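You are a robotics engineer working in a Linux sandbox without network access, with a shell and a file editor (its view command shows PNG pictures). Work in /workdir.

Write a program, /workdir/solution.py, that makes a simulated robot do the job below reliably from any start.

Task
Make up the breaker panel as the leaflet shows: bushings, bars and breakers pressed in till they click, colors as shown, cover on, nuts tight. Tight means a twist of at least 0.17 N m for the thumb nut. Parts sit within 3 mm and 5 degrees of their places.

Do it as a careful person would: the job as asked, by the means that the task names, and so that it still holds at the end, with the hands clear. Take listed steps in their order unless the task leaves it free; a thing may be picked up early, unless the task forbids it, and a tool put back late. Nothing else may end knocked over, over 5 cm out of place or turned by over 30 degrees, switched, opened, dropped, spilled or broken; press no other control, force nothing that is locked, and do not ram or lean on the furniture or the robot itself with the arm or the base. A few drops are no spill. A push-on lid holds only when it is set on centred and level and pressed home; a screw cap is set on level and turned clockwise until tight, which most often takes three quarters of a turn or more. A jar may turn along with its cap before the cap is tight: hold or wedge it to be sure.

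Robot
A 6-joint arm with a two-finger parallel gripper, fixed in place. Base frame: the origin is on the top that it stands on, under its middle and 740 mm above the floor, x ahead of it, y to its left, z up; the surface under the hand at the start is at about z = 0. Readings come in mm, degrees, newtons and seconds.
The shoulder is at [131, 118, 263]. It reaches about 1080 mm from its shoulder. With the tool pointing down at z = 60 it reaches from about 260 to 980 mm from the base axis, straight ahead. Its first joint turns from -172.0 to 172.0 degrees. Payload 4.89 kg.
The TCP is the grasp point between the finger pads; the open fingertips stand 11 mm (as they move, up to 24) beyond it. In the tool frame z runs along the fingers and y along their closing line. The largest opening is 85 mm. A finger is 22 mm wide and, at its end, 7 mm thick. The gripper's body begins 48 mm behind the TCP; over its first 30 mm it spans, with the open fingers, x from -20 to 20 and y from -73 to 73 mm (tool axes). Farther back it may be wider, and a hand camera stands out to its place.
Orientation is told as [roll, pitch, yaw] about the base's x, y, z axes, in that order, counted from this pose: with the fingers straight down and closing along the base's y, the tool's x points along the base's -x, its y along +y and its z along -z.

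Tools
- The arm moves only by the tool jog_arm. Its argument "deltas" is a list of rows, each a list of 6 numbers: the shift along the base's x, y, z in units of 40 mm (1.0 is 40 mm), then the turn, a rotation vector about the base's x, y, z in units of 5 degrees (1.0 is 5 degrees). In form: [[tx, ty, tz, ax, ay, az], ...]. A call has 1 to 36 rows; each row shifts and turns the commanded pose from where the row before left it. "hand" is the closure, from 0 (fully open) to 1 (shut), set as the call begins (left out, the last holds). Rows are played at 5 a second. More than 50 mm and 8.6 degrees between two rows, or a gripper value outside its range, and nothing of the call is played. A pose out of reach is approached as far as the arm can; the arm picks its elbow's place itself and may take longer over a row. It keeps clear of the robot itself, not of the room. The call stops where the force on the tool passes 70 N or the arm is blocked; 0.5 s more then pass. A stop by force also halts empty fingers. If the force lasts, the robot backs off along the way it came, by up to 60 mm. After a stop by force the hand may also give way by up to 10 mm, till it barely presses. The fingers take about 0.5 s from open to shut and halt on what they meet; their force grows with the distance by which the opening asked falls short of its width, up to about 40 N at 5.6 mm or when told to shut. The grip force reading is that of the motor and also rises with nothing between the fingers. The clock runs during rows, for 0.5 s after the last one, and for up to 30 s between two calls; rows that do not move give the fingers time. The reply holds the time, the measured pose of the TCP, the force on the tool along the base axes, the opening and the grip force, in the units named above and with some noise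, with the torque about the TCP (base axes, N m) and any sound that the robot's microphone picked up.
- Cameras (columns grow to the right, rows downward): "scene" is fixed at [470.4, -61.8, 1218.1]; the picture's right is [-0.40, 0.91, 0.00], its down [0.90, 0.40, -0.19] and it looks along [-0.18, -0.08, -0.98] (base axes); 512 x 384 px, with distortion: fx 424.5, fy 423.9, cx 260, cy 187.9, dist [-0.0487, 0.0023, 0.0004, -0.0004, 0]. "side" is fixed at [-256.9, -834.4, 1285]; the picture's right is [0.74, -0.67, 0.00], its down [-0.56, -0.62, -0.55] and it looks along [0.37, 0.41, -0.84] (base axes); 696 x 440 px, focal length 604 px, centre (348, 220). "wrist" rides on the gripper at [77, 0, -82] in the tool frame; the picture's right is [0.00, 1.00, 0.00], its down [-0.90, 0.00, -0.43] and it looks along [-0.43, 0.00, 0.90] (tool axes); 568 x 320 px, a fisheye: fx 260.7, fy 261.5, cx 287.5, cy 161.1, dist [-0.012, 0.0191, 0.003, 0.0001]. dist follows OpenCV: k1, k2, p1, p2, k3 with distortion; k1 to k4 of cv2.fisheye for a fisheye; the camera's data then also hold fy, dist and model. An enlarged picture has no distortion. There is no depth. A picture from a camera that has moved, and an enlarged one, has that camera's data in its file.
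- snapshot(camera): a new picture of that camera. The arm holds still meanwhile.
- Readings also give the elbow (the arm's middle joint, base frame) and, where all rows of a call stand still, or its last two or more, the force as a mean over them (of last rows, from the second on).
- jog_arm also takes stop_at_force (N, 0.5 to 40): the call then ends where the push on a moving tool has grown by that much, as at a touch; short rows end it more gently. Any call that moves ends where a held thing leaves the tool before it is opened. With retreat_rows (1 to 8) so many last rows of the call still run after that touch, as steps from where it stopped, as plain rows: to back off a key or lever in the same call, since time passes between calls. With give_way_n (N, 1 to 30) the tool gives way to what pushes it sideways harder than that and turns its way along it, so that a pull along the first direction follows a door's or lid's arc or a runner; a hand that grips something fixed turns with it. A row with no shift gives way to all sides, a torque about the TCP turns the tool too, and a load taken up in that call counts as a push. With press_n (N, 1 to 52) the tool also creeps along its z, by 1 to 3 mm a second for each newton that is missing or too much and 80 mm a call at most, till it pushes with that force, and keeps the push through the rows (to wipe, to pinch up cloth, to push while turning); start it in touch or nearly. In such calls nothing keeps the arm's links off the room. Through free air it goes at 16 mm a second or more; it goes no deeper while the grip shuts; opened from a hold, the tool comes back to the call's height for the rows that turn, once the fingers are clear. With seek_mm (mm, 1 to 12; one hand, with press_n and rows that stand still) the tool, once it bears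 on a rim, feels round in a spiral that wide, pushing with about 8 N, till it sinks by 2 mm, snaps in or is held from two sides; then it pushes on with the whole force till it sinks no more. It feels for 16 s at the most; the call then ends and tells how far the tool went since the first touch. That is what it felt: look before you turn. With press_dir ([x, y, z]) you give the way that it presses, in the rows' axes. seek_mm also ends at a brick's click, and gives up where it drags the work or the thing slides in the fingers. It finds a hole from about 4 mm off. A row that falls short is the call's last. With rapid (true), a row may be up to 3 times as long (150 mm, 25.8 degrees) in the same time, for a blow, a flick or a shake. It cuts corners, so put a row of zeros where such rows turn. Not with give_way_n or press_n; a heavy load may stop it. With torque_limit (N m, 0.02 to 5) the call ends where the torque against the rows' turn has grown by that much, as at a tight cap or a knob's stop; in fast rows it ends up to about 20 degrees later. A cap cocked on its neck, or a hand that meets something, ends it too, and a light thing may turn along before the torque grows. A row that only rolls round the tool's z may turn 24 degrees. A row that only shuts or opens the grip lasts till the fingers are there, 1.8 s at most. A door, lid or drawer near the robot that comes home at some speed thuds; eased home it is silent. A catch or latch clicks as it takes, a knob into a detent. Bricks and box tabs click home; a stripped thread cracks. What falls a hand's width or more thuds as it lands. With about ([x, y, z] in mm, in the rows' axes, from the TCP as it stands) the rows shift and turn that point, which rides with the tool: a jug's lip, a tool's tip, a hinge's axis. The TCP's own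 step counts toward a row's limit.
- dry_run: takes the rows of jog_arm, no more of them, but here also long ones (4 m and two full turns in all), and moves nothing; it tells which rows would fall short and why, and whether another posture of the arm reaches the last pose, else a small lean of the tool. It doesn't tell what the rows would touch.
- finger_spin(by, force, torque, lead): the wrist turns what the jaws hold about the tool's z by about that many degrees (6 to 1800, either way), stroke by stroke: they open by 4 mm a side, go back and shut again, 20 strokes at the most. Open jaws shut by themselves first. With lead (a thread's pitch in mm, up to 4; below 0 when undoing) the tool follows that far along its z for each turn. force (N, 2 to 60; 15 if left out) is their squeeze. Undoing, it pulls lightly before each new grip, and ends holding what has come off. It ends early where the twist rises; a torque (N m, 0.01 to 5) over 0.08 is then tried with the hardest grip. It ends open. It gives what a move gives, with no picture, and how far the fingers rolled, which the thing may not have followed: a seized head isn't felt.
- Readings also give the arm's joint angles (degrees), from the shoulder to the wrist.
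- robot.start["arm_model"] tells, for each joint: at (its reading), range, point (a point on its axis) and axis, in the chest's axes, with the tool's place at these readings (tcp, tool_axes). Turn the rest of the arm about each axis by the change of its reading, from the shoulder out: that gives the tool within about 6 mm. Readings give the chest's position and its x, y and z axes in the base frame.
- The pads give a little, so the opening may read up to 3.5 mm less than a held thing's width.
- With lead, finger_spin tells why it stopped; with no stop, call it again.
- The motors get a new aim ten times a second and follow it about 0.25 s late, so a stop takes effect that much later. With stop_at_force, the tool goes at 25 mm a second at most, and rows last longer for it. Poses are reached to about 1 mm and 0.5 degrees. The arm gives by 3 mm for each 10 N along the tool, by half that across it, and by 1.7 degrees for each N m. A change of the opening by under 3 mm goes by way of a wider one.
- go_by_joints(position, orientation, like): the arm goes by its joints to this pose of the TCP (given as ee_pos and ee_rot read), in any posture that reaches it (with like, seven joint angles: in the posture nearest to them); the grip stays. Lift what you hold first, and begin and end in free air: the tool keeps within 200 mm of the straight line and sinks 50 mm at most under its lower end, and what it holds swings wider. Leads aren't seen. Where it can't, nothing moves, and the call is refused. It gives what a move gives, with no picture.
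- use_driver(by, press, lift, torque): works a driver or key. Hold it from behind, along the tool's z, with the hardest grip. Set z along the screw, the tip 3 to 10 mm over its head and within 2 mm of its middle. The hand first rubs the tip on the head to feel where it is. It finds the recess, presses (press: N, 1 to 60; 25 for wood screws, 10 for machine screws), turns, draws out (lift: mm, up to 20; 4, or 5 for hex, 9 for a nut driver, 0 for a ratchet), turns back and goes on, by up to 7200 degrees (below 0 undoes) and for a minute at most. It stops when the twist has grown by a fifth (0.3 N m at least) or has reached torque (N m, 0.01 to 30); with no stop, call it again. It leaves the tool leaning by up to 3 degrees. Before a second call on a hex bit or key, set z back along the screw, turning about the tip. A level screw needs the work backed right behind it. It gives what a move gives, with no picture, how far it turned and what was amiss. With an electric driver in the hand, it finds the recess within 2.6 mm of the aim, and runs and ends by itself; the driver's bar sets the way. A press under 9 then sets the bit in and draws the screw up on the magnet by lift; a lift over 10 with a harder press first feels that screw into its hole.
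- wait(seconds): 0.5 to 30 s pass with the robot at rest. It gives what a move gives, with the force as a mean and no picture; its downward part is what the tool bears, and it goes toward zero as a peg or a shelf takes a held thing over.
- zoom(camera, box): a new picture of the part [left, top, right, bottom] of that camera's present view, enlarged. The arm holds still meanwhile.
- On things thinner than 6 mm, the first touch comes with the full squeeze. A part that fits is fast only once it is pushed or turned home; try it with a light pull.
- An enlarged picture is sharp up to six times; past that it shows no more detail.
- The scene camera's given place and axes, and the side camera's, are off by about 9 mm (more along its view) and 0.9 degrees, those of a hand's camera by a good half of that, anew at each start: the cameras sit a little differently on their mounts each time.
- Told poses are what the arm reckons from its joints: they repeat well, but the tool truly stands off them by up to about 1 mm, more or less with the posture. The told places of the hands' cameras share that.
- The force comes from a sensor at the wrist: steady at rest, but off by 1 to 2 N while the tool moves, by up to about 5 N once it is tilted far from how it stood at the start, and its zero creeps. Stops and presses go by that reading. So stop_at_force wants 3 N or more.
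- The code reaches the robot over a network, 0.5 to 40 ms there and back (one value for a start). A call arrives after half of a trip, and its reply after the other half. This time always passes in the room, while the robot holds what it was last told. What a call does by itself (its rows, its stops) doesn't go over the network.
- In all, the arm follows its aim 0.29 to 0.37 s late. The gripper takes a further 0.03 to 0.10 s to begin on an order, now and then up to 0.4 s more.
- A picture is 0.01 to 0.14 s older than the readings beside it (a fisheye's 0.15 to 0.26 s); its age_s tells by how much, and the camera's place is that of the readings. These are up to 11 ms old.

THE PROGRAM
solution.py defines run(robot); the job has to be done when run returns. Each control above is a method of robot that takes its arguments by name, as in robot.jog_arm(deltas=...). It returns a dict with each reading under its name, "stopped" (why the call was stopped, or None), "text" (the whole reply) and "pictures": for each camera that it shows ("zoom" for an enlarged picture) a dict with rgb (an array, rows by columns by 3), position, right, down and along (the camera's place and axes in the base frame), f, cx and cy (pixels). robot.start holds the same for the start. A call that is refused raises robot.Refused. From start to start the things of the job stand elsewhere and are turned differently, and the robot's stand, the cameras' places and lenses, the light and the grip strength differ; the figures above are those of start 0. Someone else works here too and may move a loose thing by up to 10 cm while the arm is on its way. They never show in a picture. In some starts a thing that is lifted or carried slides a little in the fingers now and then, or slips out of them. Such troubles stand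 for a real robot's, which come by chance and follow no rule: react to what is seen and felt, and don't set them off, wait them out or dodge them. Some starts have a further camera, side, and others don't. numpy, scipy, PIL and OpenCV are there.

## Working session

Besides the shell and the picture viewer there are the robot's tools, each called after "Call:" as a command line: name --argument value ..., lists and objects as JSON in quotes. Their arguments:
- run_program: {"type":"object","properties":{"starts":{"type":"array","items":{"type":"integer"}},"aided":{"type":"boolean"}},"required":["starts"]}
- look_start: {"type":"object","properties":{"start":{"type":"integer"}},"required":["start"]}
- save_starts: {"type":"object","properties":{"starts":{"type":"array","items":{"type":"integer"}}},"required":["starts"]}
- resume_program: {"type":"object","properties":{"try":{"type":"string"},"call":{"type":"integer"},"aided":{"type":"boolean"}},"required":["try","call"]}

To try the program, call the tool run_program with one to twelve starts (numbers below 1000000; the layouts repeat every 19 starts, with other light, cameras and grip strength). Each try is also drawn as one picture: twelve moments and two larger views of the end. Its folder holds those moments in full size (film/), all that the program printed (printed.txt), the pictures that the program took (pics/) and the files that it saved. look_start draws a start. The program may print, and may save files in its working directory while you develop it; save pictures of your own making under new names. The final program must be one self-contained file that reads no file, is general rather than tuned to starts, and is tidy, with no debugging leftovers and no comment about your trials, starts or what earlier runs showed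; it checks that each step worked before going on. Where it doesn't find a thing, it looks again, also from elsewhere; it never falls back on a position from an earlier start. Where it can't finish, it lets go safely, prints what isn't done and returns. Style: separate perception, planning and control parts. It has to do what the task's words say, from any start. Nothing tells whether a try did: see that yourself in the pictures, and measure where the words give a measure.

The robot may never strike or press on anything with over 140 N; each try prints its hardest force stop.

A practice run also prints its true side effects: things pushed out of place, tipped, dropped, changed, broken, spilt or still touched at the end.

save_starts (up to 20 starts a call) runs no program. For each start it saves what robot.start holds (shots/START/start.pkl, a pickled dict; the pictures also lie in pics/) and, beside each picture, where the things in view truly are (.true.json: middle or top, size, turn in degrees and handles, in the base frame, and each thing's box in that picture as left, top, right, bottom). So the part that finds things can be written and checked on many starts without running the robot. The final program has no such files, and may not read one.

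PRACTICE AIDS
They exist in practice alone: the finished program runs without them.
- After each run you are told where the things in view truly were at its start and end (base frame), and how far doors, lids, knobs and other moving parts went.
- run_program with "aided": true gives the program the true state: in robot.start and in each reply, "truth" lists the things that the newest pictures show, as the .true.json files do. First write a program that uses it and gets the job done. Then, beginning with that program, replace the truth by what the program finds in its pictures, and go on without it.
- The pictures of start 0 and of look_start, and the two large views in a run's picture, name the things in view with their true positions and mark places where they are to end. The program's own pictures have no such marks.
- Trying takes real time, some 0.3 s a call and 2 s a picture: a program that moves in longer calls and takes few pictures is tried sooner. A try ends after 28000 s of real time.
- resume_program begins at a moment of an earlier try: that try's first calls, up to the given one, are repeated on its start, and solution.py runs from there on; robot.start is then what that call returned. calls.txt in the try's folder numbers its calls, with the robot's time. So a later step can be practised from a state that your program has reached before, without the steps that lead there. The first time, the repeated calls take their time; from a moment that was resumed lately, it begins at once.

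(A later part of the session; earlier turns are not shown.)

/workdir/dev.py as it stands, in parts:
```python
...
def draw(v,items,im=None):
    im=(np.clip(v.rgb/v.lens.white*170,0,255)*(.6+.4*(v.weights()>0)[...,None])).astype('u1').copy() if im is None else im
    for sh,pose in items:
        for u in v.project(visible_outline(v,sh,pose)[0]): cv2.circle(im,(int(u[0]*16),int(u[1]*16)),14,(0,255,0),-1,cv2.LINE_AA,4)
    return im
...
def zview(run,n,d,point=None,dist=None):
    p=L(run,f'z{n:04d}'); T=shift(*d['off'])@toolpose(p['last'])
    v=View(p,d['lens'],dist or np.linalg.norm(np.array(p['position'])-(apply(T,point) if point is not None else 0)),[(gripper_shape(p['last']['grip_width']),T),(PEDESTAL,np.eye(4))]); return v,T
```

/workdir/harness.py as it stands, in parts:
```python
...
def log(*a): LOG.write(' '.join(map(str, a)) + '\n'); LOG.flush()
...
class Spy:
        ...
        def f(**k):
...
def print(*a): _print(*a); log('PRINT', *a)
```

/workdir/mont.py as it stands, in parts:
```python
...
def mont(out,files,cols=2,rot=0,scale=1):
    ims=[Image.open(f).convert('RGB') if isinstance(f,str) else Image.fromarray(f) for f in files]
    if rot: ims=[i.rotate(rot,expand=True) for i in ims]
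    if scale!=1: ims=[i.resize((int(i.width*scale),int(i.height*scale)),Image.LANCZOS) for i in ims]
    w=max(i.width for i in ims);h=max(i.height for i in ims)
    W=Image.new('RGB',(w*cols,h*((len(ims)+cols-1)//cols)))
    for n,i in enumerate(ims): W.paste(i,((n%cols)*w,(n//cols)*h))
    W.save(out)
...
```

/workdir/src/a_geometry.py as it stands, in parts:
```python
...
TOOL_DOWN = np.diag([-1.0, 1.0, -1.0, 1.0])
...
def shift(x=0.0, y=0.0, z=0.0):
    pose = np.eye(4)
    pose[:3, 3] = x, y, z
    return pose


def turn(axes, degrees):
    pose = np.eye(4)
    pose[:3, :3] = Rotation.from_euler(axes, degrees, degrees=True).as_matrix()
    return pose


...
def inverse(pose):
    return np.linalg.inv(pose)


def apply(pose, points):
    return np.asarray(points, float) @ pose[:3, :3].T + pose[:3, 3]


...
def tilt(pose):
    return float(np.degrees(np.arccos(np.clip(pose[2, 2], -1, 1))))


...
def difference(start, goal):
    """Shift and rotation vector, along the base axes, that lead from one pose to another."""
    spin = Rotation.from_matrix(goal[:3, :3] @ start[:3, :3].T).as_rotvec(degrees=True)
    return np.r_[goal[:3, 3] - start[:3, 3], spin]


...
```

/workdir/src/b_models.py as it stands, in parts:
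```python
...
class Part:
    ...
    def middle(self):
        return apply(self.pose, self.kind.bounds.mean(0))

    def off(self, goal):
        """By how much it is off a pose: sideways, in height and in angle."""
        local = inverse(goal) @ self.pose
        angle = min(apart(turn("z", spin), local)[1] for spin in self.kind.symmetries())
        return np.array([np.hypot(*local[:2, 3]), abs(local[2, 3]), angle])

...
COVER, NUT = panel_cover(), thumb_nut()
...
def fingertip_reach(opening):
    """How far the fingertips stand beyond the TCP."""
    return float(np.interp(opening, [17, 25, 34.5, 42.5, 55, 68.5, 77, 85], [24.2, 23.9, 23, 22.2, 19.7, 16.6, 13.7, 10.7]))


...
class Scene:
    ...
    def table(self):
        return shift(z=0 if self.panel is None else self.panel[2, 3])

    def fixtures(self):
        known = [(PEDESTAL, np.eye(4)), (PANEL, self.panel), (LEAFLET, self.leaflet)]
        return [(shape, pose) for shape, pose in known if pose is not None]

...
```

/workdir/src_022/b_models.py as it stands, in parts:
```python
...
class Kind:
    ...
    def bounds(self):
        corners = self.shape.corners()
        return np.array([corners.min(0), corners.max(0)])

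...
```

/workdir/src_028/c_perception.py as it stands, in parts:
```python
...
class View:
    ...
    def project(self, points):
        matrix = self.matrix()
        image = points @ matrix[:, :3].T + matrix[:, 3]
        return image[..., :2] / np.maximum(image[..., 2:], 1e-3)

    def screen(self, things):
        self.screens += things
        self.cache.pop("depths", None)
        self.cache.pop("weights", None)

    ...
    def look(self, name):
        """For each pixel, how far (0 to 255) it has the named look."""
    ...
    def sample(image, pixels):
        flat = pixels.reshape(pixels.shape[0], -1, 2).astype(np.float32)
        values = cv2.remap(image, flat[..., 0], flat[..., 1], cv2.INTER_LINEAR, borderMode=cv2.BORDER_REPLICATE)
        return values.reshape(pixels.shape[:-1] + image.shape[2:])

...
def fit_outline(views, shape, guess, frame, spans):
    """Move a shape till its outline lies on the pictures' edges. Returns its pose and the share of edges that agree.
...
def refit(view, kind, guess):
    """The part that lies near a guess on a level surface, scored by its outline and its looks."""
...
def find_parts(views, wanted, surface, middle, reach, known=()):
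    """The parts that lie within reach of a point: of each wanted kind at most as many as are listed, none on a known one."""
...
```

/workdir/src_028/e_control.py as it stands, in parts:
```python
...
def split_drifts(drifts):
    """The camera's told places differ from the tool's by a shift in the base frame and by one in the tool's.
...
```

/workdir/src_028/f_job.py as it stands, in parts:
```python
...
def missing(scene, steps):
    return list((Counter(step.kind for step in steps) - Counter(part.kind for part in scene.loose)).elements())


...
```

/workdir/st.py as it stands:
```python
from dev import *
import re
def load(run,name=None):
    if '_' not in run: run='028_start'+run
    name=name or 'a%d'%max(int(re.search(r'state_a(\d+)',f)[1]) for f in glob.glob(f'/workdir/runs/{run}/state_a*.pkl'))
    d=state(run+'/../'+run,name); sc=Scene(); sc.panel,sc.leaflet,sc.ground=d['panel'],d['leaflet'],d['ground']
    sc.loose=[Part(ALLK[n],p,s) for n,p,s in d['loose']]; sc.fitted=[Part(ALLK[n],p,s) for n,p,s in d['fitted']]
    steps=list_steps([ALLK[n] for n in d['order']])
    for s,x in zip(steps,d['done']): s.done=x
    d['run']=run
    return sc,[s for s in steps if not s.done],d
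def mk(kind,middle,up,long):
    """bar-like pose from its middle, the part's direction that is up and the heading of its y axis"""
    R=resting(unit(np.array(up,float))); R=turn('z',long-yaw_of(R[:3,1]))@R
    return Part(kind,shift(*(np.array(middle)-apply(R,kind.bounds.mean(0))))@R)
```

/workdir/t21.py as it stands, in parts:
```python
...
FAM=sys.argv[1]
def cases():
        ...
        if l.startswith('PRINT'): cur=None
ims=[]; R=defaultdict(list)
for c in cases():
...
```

```bash
cd /workdir && export OMP_NUM_THREADS=1 OPENBLAS_NUM_THREADS=1; cat > t22.py <<'EOF'
import sys
src=open('t21.py').read()
exec(src[:src.index('ims=[]; R=')])
ims=[]
for c in cases():
    sc,steps,d=load(c['run']); k=c['kind']; d['off'],_=split_drifts(d['drifts'])
    g=shift(*c['mid'][:2],sc.table[2,3])@turn('z',c['h'])@shift(*-k.bounds.mean(0)[:2])
    vs=[]
    for n in c['z'][1:]:
        v,T=zview(c['run'],n,d,dist=200)
        if not vs: held=inverse(T)@g
        vs.append(zview(c['run'],n,d,dist=np.linalg.norm(v.eye-apply(T@held,[k.grip_offset,0,k.bounds[1,2]/2]))))
    out={}
    for name,sx in (('free',3),('lock',0)):
        gs=[held]; ag=[]; ii=[]
        for v,T in vs:
            pads=shift(*apply(T,[0,0,fingertip_reach(k.grip_width)-4]))@turn('z',np.degrees(np.arctan2(-T[0,1],T[1,1])))
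            pose,a=fit_outline([v],k.shape,T@gs[-1],pads,(sx,.9,3,.9,min(6,200/k.radius),.9*bool(k.period))); gs.append(inverse(T)@pose); ag.append(a)
            ii.append(cv2.resize(draw(v,[(k.shape,pose)]),(380,380)))
        out[name]=(difference(gs[1],gs[2]),np.array(ag),ii)
    if max(np.linalg.norm(o[0][:3]) for o in out.values())>1.7:
        print(c['run'],c['z'],k.name,'tilt',round(tilt(vs[0][1]@TOOL_DOWN)),*[(n,o[0].round(1).tolist(),o[1].round(2).tolist()) for n,o in out.items()])
        ims+=out['lock'][2]
mont('o_%s.png'%FAM,ims[:12],4)
EOF
python t22.py breaker > /tmp/o1 2>&1 & (python t22.py bushing; python t22.py nut) > /tmp/o2 2>&1; wait; cat /tmp/o1 /tmp/o2
```

```text
028_start42 [506, 515, 519] red breaker tilt 7 ('free', [-2.4, 1.4, 2.4, -1.2, -2.6, -0.2], [1.0, 0.98]) ('lock', [-3.0, 1.2, 3.9, -1.0, -2.4, -0.1], [0.92, 0.98])
028_start50 [332, 337, 341] main breaker tilt 14 ('free', [0.3, -0.6, 0.4, 0.2, 0.1, 0.3], [0.99, 0.95]) ('lock', [-0.2, -0.6, 1.7, 0.4, 0.2, 0.1], [0.98, 0.86])
028_start50 [374, 379, 383] yellow breaker tilt 0 ('free', [1.3, 0.2, 1.6, -0.3, 1.8, 0.3], [0.88, 0.98]) ('lock', [1.6, 0.2, 0.7, -0.3, 1.5, 0.4], [0.88, 1.0])
028_start39 [131, 140, 144] cable bushing tilt 0 ('free', [0.0, -1.1, 3.8, 0.2, 3.6, 0.0], [0.59, 0.91]) ('lock', [-1.9, -0.2, -0.1, 0.2, -5.9, 0.0], [0.69, 0.88])
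028_start42 [87, 96, 100] feeder bushing tilt 22 ('free', [-0.5, 0.5, 1.4, -0.4, -0.4, -0.2], [0.94, 0.95]) ('lock', [-0.7, 0.5, 2.0, -0.4, 0.3, -0.2], [0.94, 0.95])
028_start44 [132, 141, 145] cable bushing tilt 25 ('free', [-1.3, -0.1, 0.7, 0.1, -0.6, -0.0], [0.9, 0.88]) ('lock', [-1.8, -0.2, -0.3, 0.3, -4.1, -0.1], [0.87, 0.72])
028_start48 [391, 397, 401] cable bushing tilt 0 ('free', [0.0, -0.2, -0.2, 0.2, -1.0, -0.0], [0.79, 0.96]) ('lock', [-1.8, -0.5, 0.5, 0.2, -6.0, -0.0], [0.7, 0.96])
028_start39 [541, 554, 558] thumb nut tilt 14 ('free', [-1.2, 0.4, 1.7, -0.1, -4.7, -0.1], [1.0, 1.0]) ('lock', [-1.7, 0.4, 2.4, -0.1, -4.7, -0.0], [1.0, 1.0])
```

View /workdir/o_breaker.png

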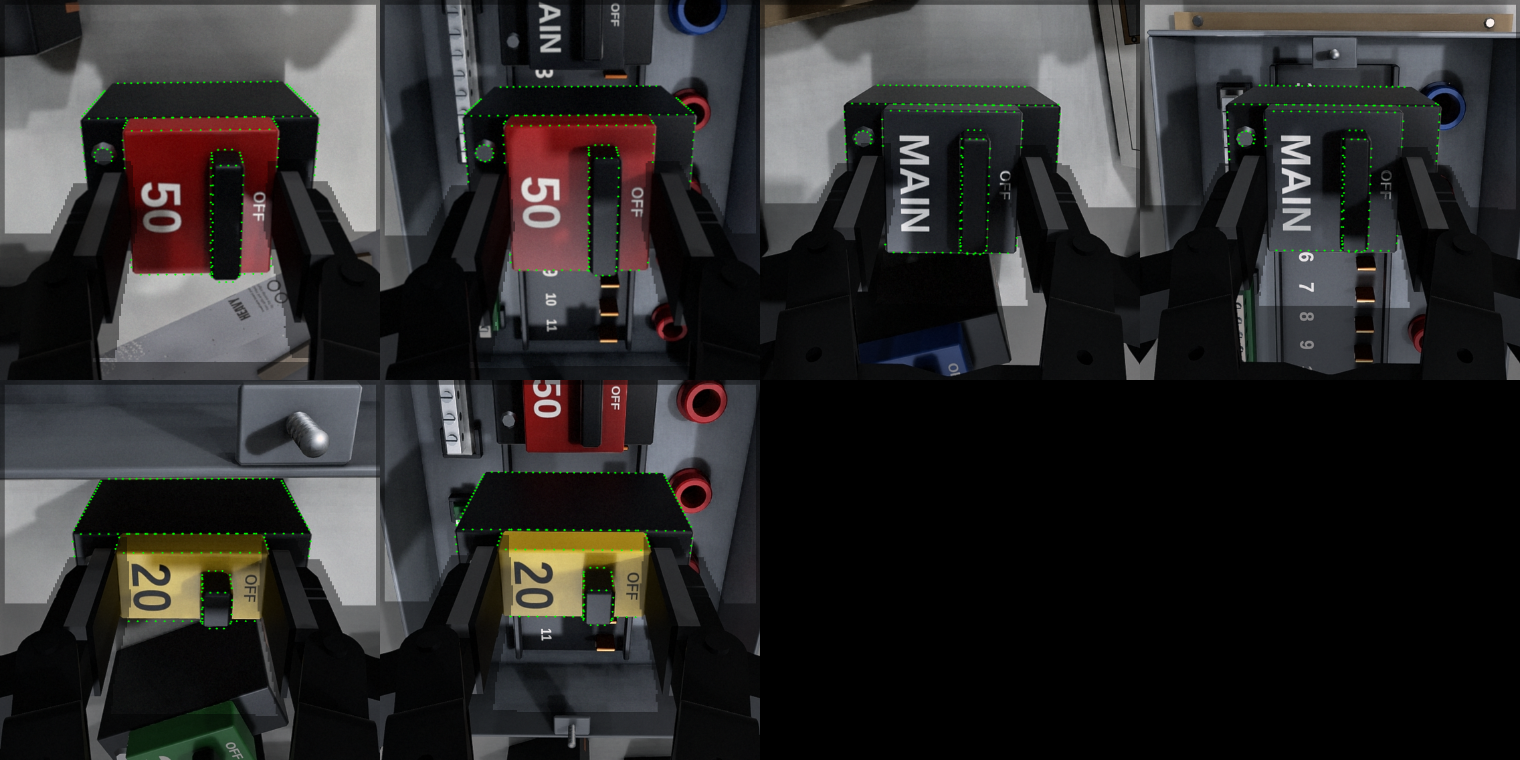

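View /workdir/o_bushing.png

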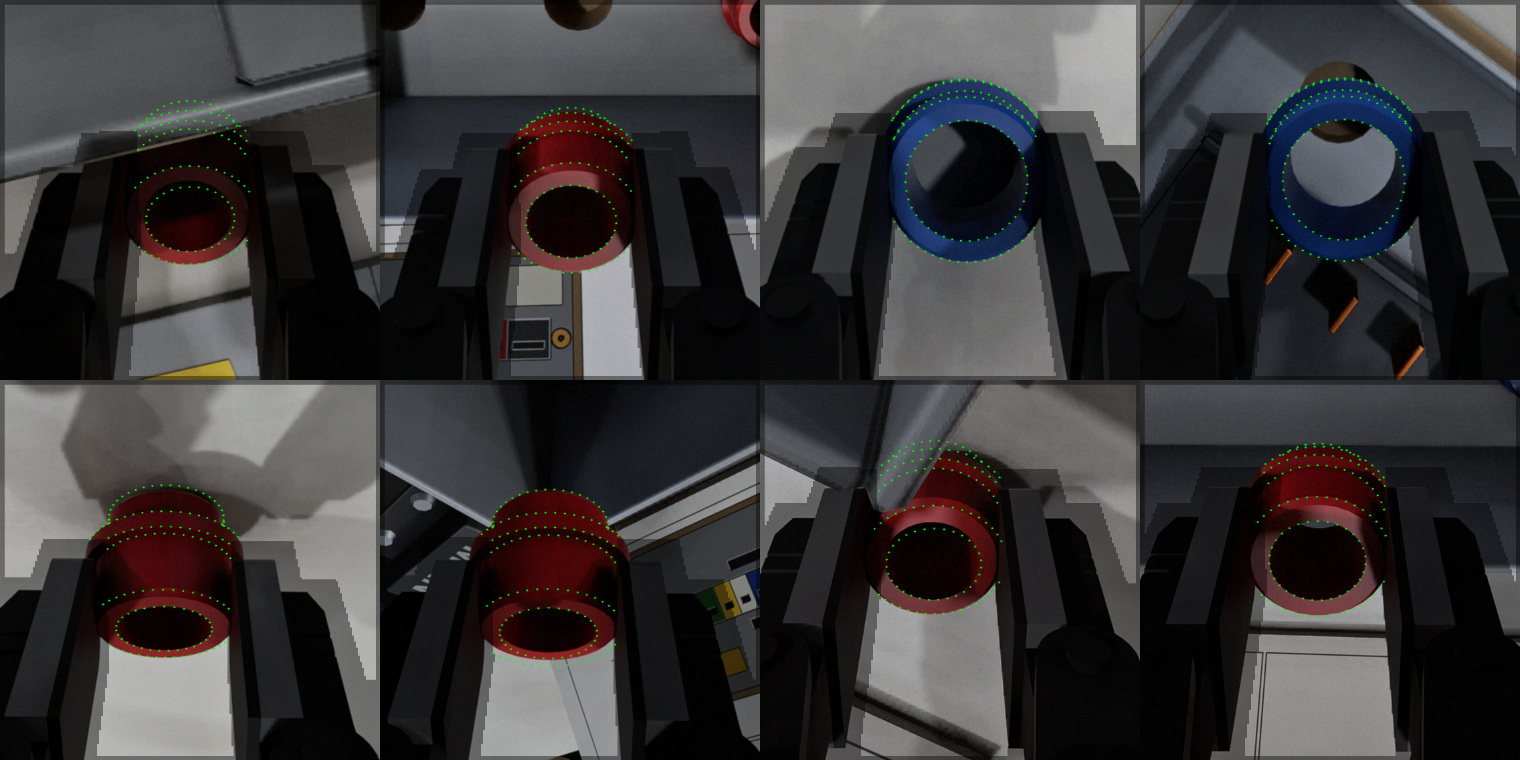

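```bash
cd /workdir && for s in 43 47; do echo == $s; grep -n -B7 -A3 "thumb nut is no longer" runs/028_start$s/log.txt | cut -c1-220; grep -A22 "thumb nut is no longer" runs/028_start$s/log.txt | grep -E "FIND_|PLAN_" | cut -c1-200; done; echo; grep -B14 -m1 "no station" runs/028_start43/log.txt | cut -c1-250; echo; grep -B5 -m1 "fell short by 42" runs/028_start41/log.txt | cut -c1-330
```

```text
== 43
1249-SAVED a24 at call 1073 real 3089
1250-1074 jog travel<travel {deltas: 7} t2287 [338.9, -190.5, 250.7] [-0.1, 0.0, 121.1] F [0.4, 1.2, 0.6] M [-0.09, 0.04, 0.03] w 34.4 hardest press of base, trunk or arm so far: 78 N | stops so far: 1
1251-1075 go_ flip<travel<pick<fit<advance {} t2292 [339.2, -190.5, 250.8] [0.2, 0.2, -59.2] F [0.3, 1.6, 0.4] M [-0.12, 0.02, 0.03] w 34.4 hardest press of base, trunk or arm so far: 78 N | stops so far: 1
1252-1076 jog travel<pick {deltas: 13, hand: 0.53} t2295 [506.3, 198.8, 121.6] [-0.2, 0.0, -15.4] F [0.4, 1.1, 0.8] M [-0.07, 0.03, 0.03] w 40.4 hardest press of base, trunk or arm so far: 78 N | stops so far: 1
1253-1077 wai picture<inspect<new<pick<fit {seconds: 0.5} t2296 [506.4, 198.9, 121.6] [-0.2, 0.0, -15.4] F [0.37, 1.02, 0.82] M [-0.08, 0.03, 0.02] w 40.4 hardest press of base, trunk or arm so far: 78 N | stops so far: 
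1254-1078 zoom picture<inspect<new<pick<fit<advance [236, 93, 337, 194]
1255-   FIND_PARTS [] 0.0s
1256:PRINT thumb nut on the right stud: the thumb nut is no longer where it was
1257-1079 jog set_opening<let_go<free_hand<attempt {deltas: 2, hand: 0.46} t2298 [506.4, 198.9, 121.6] [-0.2, 0.0, -14.9] F [0.37, 1.06, 0.72] M [-0.07, 0.02, 0.03] w 46.4 hardest press of base, trunk or arm so far: 78 N
1258-1080 jog touch<let_go<free_hand<attempt {deltas: 7, stop_at_force: 12} t2300 [505.7, 198.8, 141.6] [-0.2, 0.0, -14.9] F [0.2, 1.2, 0.5] M [-0.09, -0.01, 0.03] w 46.4 hardest press of base, trunk or arm so far: 78 N 
1259-SAVED a25 at call 1080 real 3107
   FIND_PARTS ['thumb nut [507.7 197.1   8.2] up [0. 0. 1.] h 0 s 0.90'] 0.4s
   FIND_TUMBLED (150.0, array([507., 197.,   1.]), 'thumb nut [507.6 197.7   7.6] up [0.02 0.05 1.  ] h 0 s 0.92') 4.8s
   FIND_PARTS [] 0.1s
== 47
1234-SAVED a28 at call 1049 real 3321
1235-1050 jog travel<travel {deltas: 7} t2419 [338.2, -190.4, 251.0] [-0.2, 0.4, 120.4] F [0.2, 0.1, -0.6] M [-0.01, 0.02, 0.01] w 34.7 
1236-1051 go_ flip<travel<pick<fit<advance {} t2424 [338.9, -190.7, 250.8] [0.2, 0.1, -59.4] F [0.2, 0.3, -0.1] M [-0.01, 0.02, 0.01] w 34.7 
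1237-1052 jog travel<pick {deltas: 13, hand: 0.53} t2427 [610.6, 153.5, 120.7] [-0.1, -0.1, -15.3] F [0.1, -0.7, -0.4] M [0.11, -0.01, 0.04] w 40.9 
1238-1053 wai picture<inspect<new<pick<fit {seconds: 0.5} t2428 [610.8, 153.1, 120.8] [0.0, -0.2, -15.4] F [0.12, -0.81, 0.06] M [0.11, -0.03, 0.04] w 40.9 
1239-1054 zoom picture<inspect<new<pick<fit<advance [236, 93, 338, 194]
1240-   FIND_PARTS [] 0.0s
1241:PRINT thumb nut on the right stud: the thumb nut is no longer where it was
1242-1055 jog set_opening<let_go<free_hand<attempt {deltas: 2, hand: 0.45} t2430 [610.8, 153.2, 120.8] [0.0, -0.1, -14.9] F [0.05, -0.78, -0.28] M [0.11, 0.0, 0.04] w 46.8 
1243-1056 jog touch<let_go<free_hand<attempt {deltas: 7, stop_at_force: 12} t2432 [610.8, 153.4, 140.7] [0.0, -0.1, -14.9] F [1.4, -0.9, -0.8] M [0.14, 0.18, 0.02] w 46.8 
1244-SAVED a29 at call 1056 real 3334
--
1260-1071 zoom picture<look<views_of<search_around<account_for<advance [154, 28, 420, 294]
1261-   FIND_PARTS ['thumb nut [611.  152.2   8. ] up [0. 0. 1.] h 0 s 0.91'] 0.5s
1262-   FIND_TUMBLED (150.0, array([611., 152.,   1.]), 'thumb nut [611.3 152.4   7.8] up [ 0.08 -0.02  1.  ] h 45 s 0.90') 3.4s
1263-1072 jog travel<pick {deltas: 9, hand: 0.53} t2463 [611.8, 153.9, 121.6] [0.1, 0.0, -0.1] F [1.3, -0.1, -0.4] M [0.02, 0.17, 0.03] w 40.3 
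1264-1073 wai picture<inspect<new<pick<fit {seconds: 0.5} t2464 [611.8, 153.8, 121.4] [0.1, 0.1, -0.1] F [0.86, -0.29, -0.49] M [0.03, 0.1, 0.03] w 40.3 
1265-1074 zoom picture<inspect<new<pick<fit<advance [236, 92, 337, 194]
1266-   FIND_PARTS [] 0.1s
1267:PRINT thumb nut on the right stud: the thumb nut is no longer where it was
1268-1075 jog set_opening<let_go<free_hand<attempt {deltas: 2, hand: 0.46} t2466 [611.8, 153.8, 121.4] [0.1, 0.1, -0.1] F [0.98, -0.27, -0.31] M [0.07, 0.14, 0.03] w 46.4 
1269-1076 jog touch<let_go<free_hand<attempt {deltas: 7, stop_at_force: 12} t2468 [611.5, 154.0, 141.0] [0.1, 0.1, -0.1] F [0.6, -0.1, -0.7] M [0.02, 0.06, 0.02] w 46.4 
1270-SAVED a30 at call 1076 real 3372
   FIND_LEAFLET 0.85 0.2s
   FIND_PARTS ['thumb nut [611.  152.2   8. ] up [0. 0. 1.] h 0 s 0.91'] 0.5s
   FIND_TUMBLED (150.0, array([611., 152.,   1.]), 'thumb nut [611.3 152.4   7.8] up [ 0.08 -0.02  1.  ] h 45 s 0.90') 3.4s
   FIND_LEAFLET 0.85 0.2s
   FIND_PARTS ['thumb nut [611.  152.3   8. ] up [0. 0. 1.] h 0 s 0.93'] 0.4s
   FIND_TUMBLED (150.0, array([611., 152.,   1.]), 'thumb nut [611.4 152.1   7.8] up [0.09 0.03 1.  ] h -0 s 0.89') 3.1s

236 wai picture<look<views_of<search_around<account_ {seconds: 0.5} t559 [706.6, -268.8, 237.5] [-0.3, 45.1, 15.8] F [0.83, 2.21, -1.73] M [-0.17, 0.2, 0.12] w 85.2 
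237 zoom picture<look<views_of<search_around<account_for<advance [155, 27, 421, 293]
   FIND_PARTS [] 0.5s
   FIND_TUMBLED (150.0, array([ 600., -300.,    1.]), 'blue breaker [ 717.2 -313.9  106.9] up [-0.68 -0.05 -0.73] h 92 s 0.26') 11.1s
238 jog travel<look {deltas: 10, hand: 0.01} t573 [727.9, -319.5, 234.1] [0.4, 15.4, -30.4] F [-0.2, 1.2, -0.5] M [-0.12, -0.01, 0.03] w 85.2 
239 wai picture<look<views_of<look_closely<search_ar {seconds: 0.5} t574 [727.8, -319.5, 234.2] [0.4, 15.4, -30.4] F [-0.24, 1.27, -0.53] M [-0.11, -0.02, 0.03] w 85.2 
240 zoom picture<look<views_of<look_closely<search_around<account_for [184, 59, 387, 261]
241 jog travel<look {deltas: 11, hand: 0.01} t577 [703.5, -318.7, 233.9] [-0.1, 3.8, 24.5] F [0.6, 0.9, 0.0] M [-0.07, 0.08, 0.02] w 85.2 
242 wai picture<look<views_of<look_closely<search_ar {seconds: 0.5} t578 [703.5, -318.8, 233.7] [0.0, 3.8, 24.5] F [0.67, 0.95, -0.11] M [-0.05, 0.1, 0.02] w 85.2 
243 zoom picture<look<views_of<look_closely<search_around<account_for [186, 60, 388, 263]
244 jog travel<look {deltas: 10, hand: 0.01} t581 [747.4, -328.3, 230.0] [-0.1, 25.0, -25.4] F [-0.3, 1.1, -0.6] M [-0.05, -0.03, 0.04] w 85.2 
245 wai picture<look<views_of<look_closely<search_ar {seconds: 0.5} t582 [747.3, -328.3, 230.0] [-0.1, 25.0, -25.3] F [-0.05, 0.89, -0.81] M [-0.02, 0.0, 0.03] w 85.2 
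246 zoom picture<look<views_of<look_closely<search_around<account_for [186, 58, 389, 261]
   FIND_TUMBLED (36, array([ 717., -314.,    1.]), 'blue breaker [ 713.2 -306.9   14.1] up [-0.15  0.05 -0.99] h -90 s 0.33') 16.2s
PRINT searching: no station to look from

645 jog settle<lower<grasp<pick {deltas: 1} t1274 [294.0, -33.3, 115.4] [-2.0, -9.9, -89.4] F [-1.6, -1.0, 0.2] M [0.11, -0.25, 0.02] w 36.3 
646 jog settle<lower<grasp<pick {deltas: 1} t1275 [295.0, -33.4, 115.1] [-2.5, -9.8, -89.3] F [-1.9, -0.9, 0.0] M [0.09, -0.27, 0.03] w 36.3 
647 jog set_opening<grasp<pick<relocate {deltas: 2, hand: 1.0} t1276 [295.0, -33.3, 115.0] [-2.7, -10.2, -89.3] F [-1.33, -0.72, -0.17] M [0.05, -0.17, 0.0] w 22.8 
648 jog touch<carry<put_down<relocate {deltas: 9, stop_at_force: 20} t1279 [296.3, -33.5, 145.5] [-2.7, -10.2, -89.3] F [-1.0, -1.2, -0.5] M [0.11, -0.14, -0.02] w 22.8 
649 jog travel<carry {deltas: 21} t1283 [409.5, 128.7, 152.4] [16.0, 49.0, -139.9] F [-2.5, 2.6, -2.4] M [-0.17, -0.43, -0.37] w 22.8 out of reach, approached as far as the arm can: row 16 (row 16: the arm would meet the robot's body; short by 12.0 mm and 5.0 degrees)
PRINT thumb nut on the left stud: the arm fell short by 42 mm and 15 degrees
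```

```bash
cd /workdir && export OMP_NUM_THREADS=1 OPENBLAS_NUM_THREADS=1; grep -E "INSPECT|no longer" runs/028_start4[37]/log.txt | grep -i nut | cut -c1-150; grep -E "FIND_|PRINT" runs/028_start43/log.txt | head -40 | cut -c1-170; cat > t23.py <<'EOF'
from st import *
ims=[]
for run,n,mid in (('43',1078,[507.7,197.1]),('47',1054,[611,152.2]),('47',1074,[611,152.2])):
    sc,steps,d=load(run); d['off'],_=split_drifts(d['drifts'])
    g=shift(*mid,sc.table[2,3])
    v,T=zview(d['run'],n,d,dist=200); v,T=zview(d['run'],n,d,dist=np.linalg.norm(v.eye-g[:3,3]))
    pose,a=fit_outline([v],NUT.shape,g,g,(5,5,0,0,0,0))
    print(a,[(look,round(v.sample(v.look(look),v.project(apply(pose,p))[None]).mean()/255,2)) for look,p in NUT.shape.patches], refit(v,NUT,g).score)
    ims+=[cv2.resize(v.rgb,(380,380)),cv2.resize(draw(v,[(NUT.shape,pose)]),(380,380))]
mont('o.png',ims,4)
EOF
python t23.py
```

```text
runs/028_start43/log.txt:   INSPECT thumb nut [546.  143.1   8.2] up [0. 0. 1.] h 0 s 0.88 0.4s
runs/028_start43/log.txt:PRINT thumb nut on the right stud: the thumb nut is no longer where it was
runs/028_start43/log.txt:   INSPECT thumb nut [507.3 196.9   8.2] up [0. 0. 1.] h 0 s 0.92 0.4s
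runs/028_start47/log.txt:   INSPECT thumb nut [557.6 110.8   8. ] up [0. 0. 1.] h 0 s 0.89 0.4s
runs/028_start47/log.txt:PRINT thumb nut on the right stud: the thumb nut is no longer where it was
runs/028_start47/log.txt:PRINT thumb nut on the right stud: the thumb nut is no longer where it was
runs/028_start47/log.txt:   INSPECT thumb nut [610.9 152.3   8. ] up [0. 0. 1.] h -0 s 0.89 0.4s
   FIND_PANEL 0.98 1.9s
   FIND_LEAFLET 0.78 1.1s
   FIND_LEAFLET 0.85 0.6s
   FIND_PARTS (18, [0.53, 0.68, 0.7, 0.73]) 13.3s
   FIND_LEAFLET 0.84 0.2s
   FIND_PARTS [] 0.6s
   FIND_TUMBLED (150.0, array([ 295., -191.,    1.]), 'blue breaker [ 295.1 -120.    61.9] up [-0.79  0.35 -0.5 ] h -116 s 0.21') 13.4s
   FIND_PARTS [] 0.5s
   FIND_TUMBLED (150.0, array([ 294., -106.,    1.]), 'blue breaker [ 275.  -129.5   66. ] up [ 0.62 -0.41 -0.67] h 79 s 0.24') 9.2s
   FIND_PARTS [] 0.5s
   FIND_TUMBLED (150.0, array([ 295., -276.,    1.]), 'blue breaker [ 307.1 -229.7   55.8] up [-0.07  0.53 -0.85] h 88 s 0.29') 11.5s
   FIND_TUMBLED (36, array([ 307., -230.,    1.]), 'blue breaker [ 277.1 -251.2   61.9] up [-0.55 -0.32 -0.77] h 103 s 0.31') 13.4s
   FIND_PARTS [] 0.4s
   FIND_TUMBLED (150.0, array([ 400., -100.,    1.]), 'blue breaker [ 300.1 -124.5   54.7] up [-0.43  0.57 -0.7 ] h -92 s 0.22') 8.4s
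   FIND_PARTS [] 0.5s
   FIND_TUMBLED (150.0, array([ 200., -300.,    1.]), 'blue breaker [ 287.4 -276.1   56.5] up [-0.34  0.68 -0.65] h 71 s 0.27') 9.2s
   FIND_TUMBLED (36, array([ 287., -276.,    1.]), 'blue breaker [ 302.3 -276.8   64.4] up [-0.44  0.56 -0.7 ] h 76 s 0.27') 12.9s
   FIND_PARTS [] 0.4s
   FIND_TUMBLED (150.0, array([ 400., -300.,    1.]), 'blue breaker [ 288.1 -252.9   52.7] up [ 0.3  -0.49 -0.82] h 95 s 0.20') 10.6s
   FIND_PARTS [] 0.5s
   FIND_TUMBLED (150.0, array([400., 100.,   1.]), 'blue breaker [285.9 -10.8  66.8] up [ 0.    0.07 -1.  ] h -180 s 0.32') 12.2s
   FIND_TUMBLED (36, array([286., -11.,   1.]), 'blue breaker [243.9   8.5  33.9] up [ 0.58  0.18 -0.79] h -168 s 0.27') 17.3s
   FIND_PARTS [] 0.6s
   FIND_TUMBLED (150.0, array([   0., -300.,    1.]), 'blue breaker [  74.7 -197.5  122.3] up [ 0.31 -0.31 -0.9 ] h 174 s 0.14') 12.8s
   FIND_PARTS [] 0.7s
   FIND_TUMBLED (150.0, array([ 600., -100.,    1.]), 'blue breaker [ 674.5 -128.2   32.4] up [-0.41 -0.01 -0.91] h -85 s 0.34') 13.0s
   FIND_TUMBLED (36, array([ 674., -128.,    1.]), 'blue breaker [ 679.6 -155.6   28.4] up [-0.48  0.1  -0.87] h -88 s 0.35') 13.9s
   FIND_PARTS [] 0.6s
   FIND_TUMBLED (150.0, array([ 200., -500.,    1.]), 'blue breaker [ 299.5 -556.2   37.8] up [ 0.78  0.36 -0.51] h 36 s 0.23') 13.7s
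   FIND_PARTS [] 0.5s
   FIND_TUMBLED (150.0, array([ 600., -300.,    1.]), 'blue breaker [ 717.2 -313.9  106.9] up [-0.68 -0.05 -0.73] h 92 s 0.26') 11.1s
   FIND_TUMBLED (36, array([ 717., -314.,    1.]), 'blue breaker [ 713.2 -306.9   14.1] up [-0.15  0.05 -0.99] h -90 s 0.33') 16.2s
PRINT searching: no station to look from
   FIND_PARTS [] 0.6s
   FIND_TUMBLED (150.0, array([600., 100.,   1.]), 'blue breaker [587.5 -33.3  75.8] up [-0.24 -0.45 -0.86] h -161 s 0.22') 13.4s
   FIND_PARTS [] 0.6s
   FIND_TUMBLED (150.0, array([   0., -500.,    1.]), 'blue breaker [-138.7 -464.2   58.1] up [-0.67 -0.43 -0.61] h 25 s 0.20') 12.0s
   FIND_PARTS [] 0.5s
   FIND_TUMBLED (150.0, array([ 600., -500.,    1.]), 'blue breaker [ 501.3 -501.8   21.2] up [ 0.67  0.01 -0.74] h 27 s 0.25') 12.1s
   FIND_TUMBLED (36, array([ 501., -502.,    1.]), 'blue breaker [ 453.2 -510.5   73.5] up [ 0.75 -0.12 -0.65] h 169 s 0.22') 16.7s
0.9797308444976807 [('gold', np.float64(0.0)), ('pit', np.float64(1.0)), ('not gold', np.float64(1.0))] 0.0
0.9807692170143127 [('gold', np.float64(0.0)), ('pit', np.float64(1.0)), ('not gold', np.float64(1.0))] 0.0
1.0 [('gold', np.float64(0.0)), ('pit', np.float64(1.0)), ('not gold', np.float64(1.0))] 0.0
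```

View /workdir/o.png

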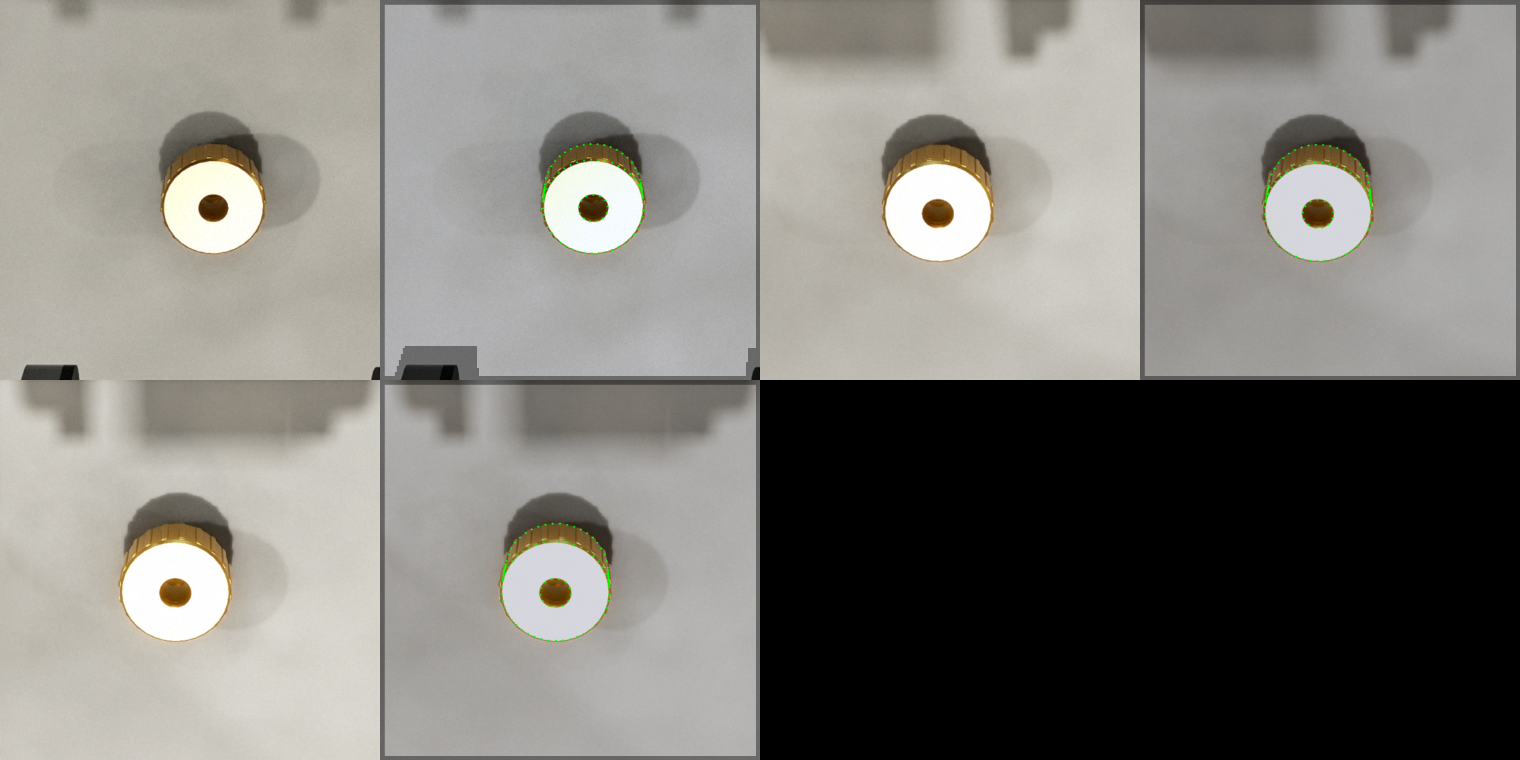

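```bash
cd /workdir && export OMP_NUM_THREADS=1 OPENBLAS_NUM_THREADS=1; grep -E "FIND_(PARTS|TUMBLED)" runs/028_start43/log.txt | grep -E "blue.* s 0\.[5-9]" | head -5 | cut -c1-170; grep -E "FIND_PARTS \(" runs/02[58]*/log.txt | cut -c1-100; grep -m8 "zoom" runs/028_start43/log.txt | cut -c1-60
```

```text
   FIND_PARTS ['blue breaker [ 342.7 -685.4   37.9] up [0. 0. 1.] h 24 s 0.85'] 0.7s
   FIND_TUMBLED (150.0, array([ 200., -700.,    1.]), 'blue breaker [ 343.5 -685.3   35.8] up [-0.  0.  1.] h 24 s 0.82') 2.9s
   FIND_PARTS ['blue breaker [ 329.3 -484.5   37.9] up [0. 0. 1.] h 15 s 0.90'] 0.7s
   FIND_TUMBLED (150.0, array([ 321., -427.,    1.]), 'blue breaker [ 329.3 -485.    37. ] up [0.01 0.   1.  ] h 14 s 0.79') 3.6s
runs/025_start24/log.txt:   FIND_PARTS (19, [0.52, 0.53, 0.6, 0.68]) 17.2s
runs/025_start25/log.txt:   FIND_PARTS (19, [0.67, 0.69, 0.71, 0.73]) 18.1s
runs/025_start26/log.txt:   FIND_PARTS (19, [0.68, 0.7, 0.77, 0.8]) 18.1s
runs/025_start27/log.txt:   FIND_PARTS (19, [0.7, 0.73, 0.74, 0.76]) 18.1s
runs/025_start28/log.txt:   FIND_PARTS (19, [0.61, 0.69, 0.76, 0.76]) 19.6s
runs/025_start29/log.txt:   FIND_PARTS (18, [0.58, 0.63, 0.66, 0.67]) 18.1s
runs/025_start30/log.txt:   FIND_PARTS (19, [0.61, 0.69, 0.7, 0.74]) 17.7s
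runs/025_start31/log.txt:   FIND_PARTS (19, [0.65, 0.7, 0.72, 0.74]) 17.5s
runs/025_start32/log.txt:   FIND_PARTS (19, [0.56, 0.69, 0.76, 0.79]) 17.7s
runs/025_start33/log.txt:   FIND_PARTS (19, [0.63, 0.65, 0.73, 0.76]) 16.7s
runs/025_start34/log.txt:   FIND_PARTS (19, [0.67, 0.69, 0.72, 0.8]) 17.7s
runs/025_start35/log.txt:   FIND_PARTS (19, [0.43, 0.66, 0.67, 0.71]) 16.8s
runs/028_start39/log.txt:   FIND_PARTS (19, [0.66, 0.67, 0.67, 0.71]) 13.3s
runs/028_start40/log.txt:   FIND_PARTS (19, [0.71, 0.76, 0.77, 0.79]) 13.6s
runs/028_start41/log.txt:   FIND_PARTS (19, [0.63, 0.72, 0.75, 0.75]) 13.3s
runs/028_start42/log.txt:   FIND_PARTS (18, [0.59, 0.65, 0.66, 0.68]) 13.4s
runs/028_start43/log.txt:   FIND_PARTS (18, [0.53, 0.68, 0.7, 0.73]) 13.3s
runs/028_start44/log.txt:   FIND_PARTS (19, [0.61, 0.71, 0.71, 0.72]) 13.4s
runs/028_start45/log.txt:   FIND_PARTS (19, [0.66, 0.7, 0.73, 0.76]) 14.0s
runs/028_start46/log.txt:   FIND_PARTS (19, [0.61, 0.7, 0.73, 0.76]) 14.1s
runs/028_start47/log.txt:   FIND_PARTS (19, [0.66, 0.76, 0.77, 0.79]) 13.7s
runs/028_start48/log.txt:   FIND_PARTS (18, [0.61, 0.69, 0.73, 0.74]) 14.5s
runs/028_start49/log.txt:   FIND_PARTS (19, [0.58, 0.68, 0.68, 0.73]) 13.6s
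runs/028_start50/log.txt:   FIND_PARTS (19, [0.77, 0.79, 0.79, 0.8]) 13.5s
4 zoom picture<look<survey<find_fixtures<prepare<attempt [16
7 zoom picture<look<survey<find_fixtures<prepare<attempt [16
10 zoom picture<look<survey<find_fixtures<prepare<attempt [1
13 zoom picture<look<survey<find_fixtures<prepare<attempt [1
16 zoom picture<look<survey<find_fixtures<prepare<attempt [1
19 zoom picture<look<survey<find_fixtures<prepare<attempt [1
22 zoom picture<look<survey<find_fixtures<prepare<attempt [1
25 zoom picture<look<survey<find_fixtures<prepare<attempt [1
```

```bash
cd /workdir && export OMP_NUM_THREADS=1 OPENBLAS_NUM_THREADS=1; for r in 025_start29 028_start42 028_start48; do echo $r;  grep -E "FIND_(PARTS|TUMBLED)" runs/$r/log.txt | grep -E " s 0\.[6-9]" | head -2 | cut -c1-150; done; cat > t24.py <<'EOF'
from st import *
def survey(run):
    sc,steps,d=load(run,'a1'); d['off'],_=split_drifts(d['drifts'])
    ns=[int(n) for n in re.findall(r'^(\d+) zoom picture<look<survey',open(f'runs/{run}/log.txt').read(),re.M)][-8:]
    vs=[zview(run,n,d,dist=520)[0] for n in ns]
    for v in vs: v.screen(sc.fixtures())
    return sc,steps,vs
def one(run):
    sc,steps,vs=survey(run); want=[s.kind for s in steps]
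    ps=find_parts(vs,want,sc.table,sc.panel[:3,3],620); old=sc.loose; sc.loose=ps
    new=[f'{p.kind.name} {p.middle[:2].round()} {p.score:.2f}' for p in ps if not any(o.kind is p.kind and np.all(p.off(o.pose)<(4,4,8)) for o in old)]
    return run,len(ps),[k.name for k in missing(sc,steps)],new,[f'{p.kind.name} {p.score:.2f}' for p in sorted(ps,key=lambda p:p.score)[:2]]
if __name__=='__main__':
    from multiprocessing import Pool
    runs=sys.argv[1:] or [f.split('/')[1] for f in sorted(glob.glob('runs/02[58]*/state_a1.pkl'))]
    for r in Pool(2).imap(one,runs): print(*r,flush=True)
EOF
python - <<'EOF'
from t24 import *
ims=[]
sc,steps,vs=survey('028_start43'); P=np.array([342.7,-685.4,38]); 
for v in vs[:3]:
    im=draw(v,[]); u=v.project(P); cv2.circle(im,(int(u[0]),int(u[1])),30,(255,0,0),2); ims.append(cv2.resize(im,(560,480)))
mont('o.png',ims,3)
EOF
```

```text
025_start29
028_start42
   FIND_TUMBLED (36, array([425.,  17.,   1.]), 'cable bushing [424.7  17.8  10.3] up [-0.  0.  1.] h 47 s 0.81') 5.9s
   FIND_PARTS ['cable bushing [422.1  54.5  11.5] up [0. 0. 1.] h 0 s 0.75'] 0.4s
028_start48
   FIND_PARTS ['cover [275.9 202.   11.6] up [0. 0. 1.] h -4 s 0.60'] 1.1s
   FIND_TUMBLED (150.0, array([200., 300.,   1.]), 'cover [275.7 200.5  11.6] up [-0.01 -0.    1.  ] h -4 s 0.68') 19.4s
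```

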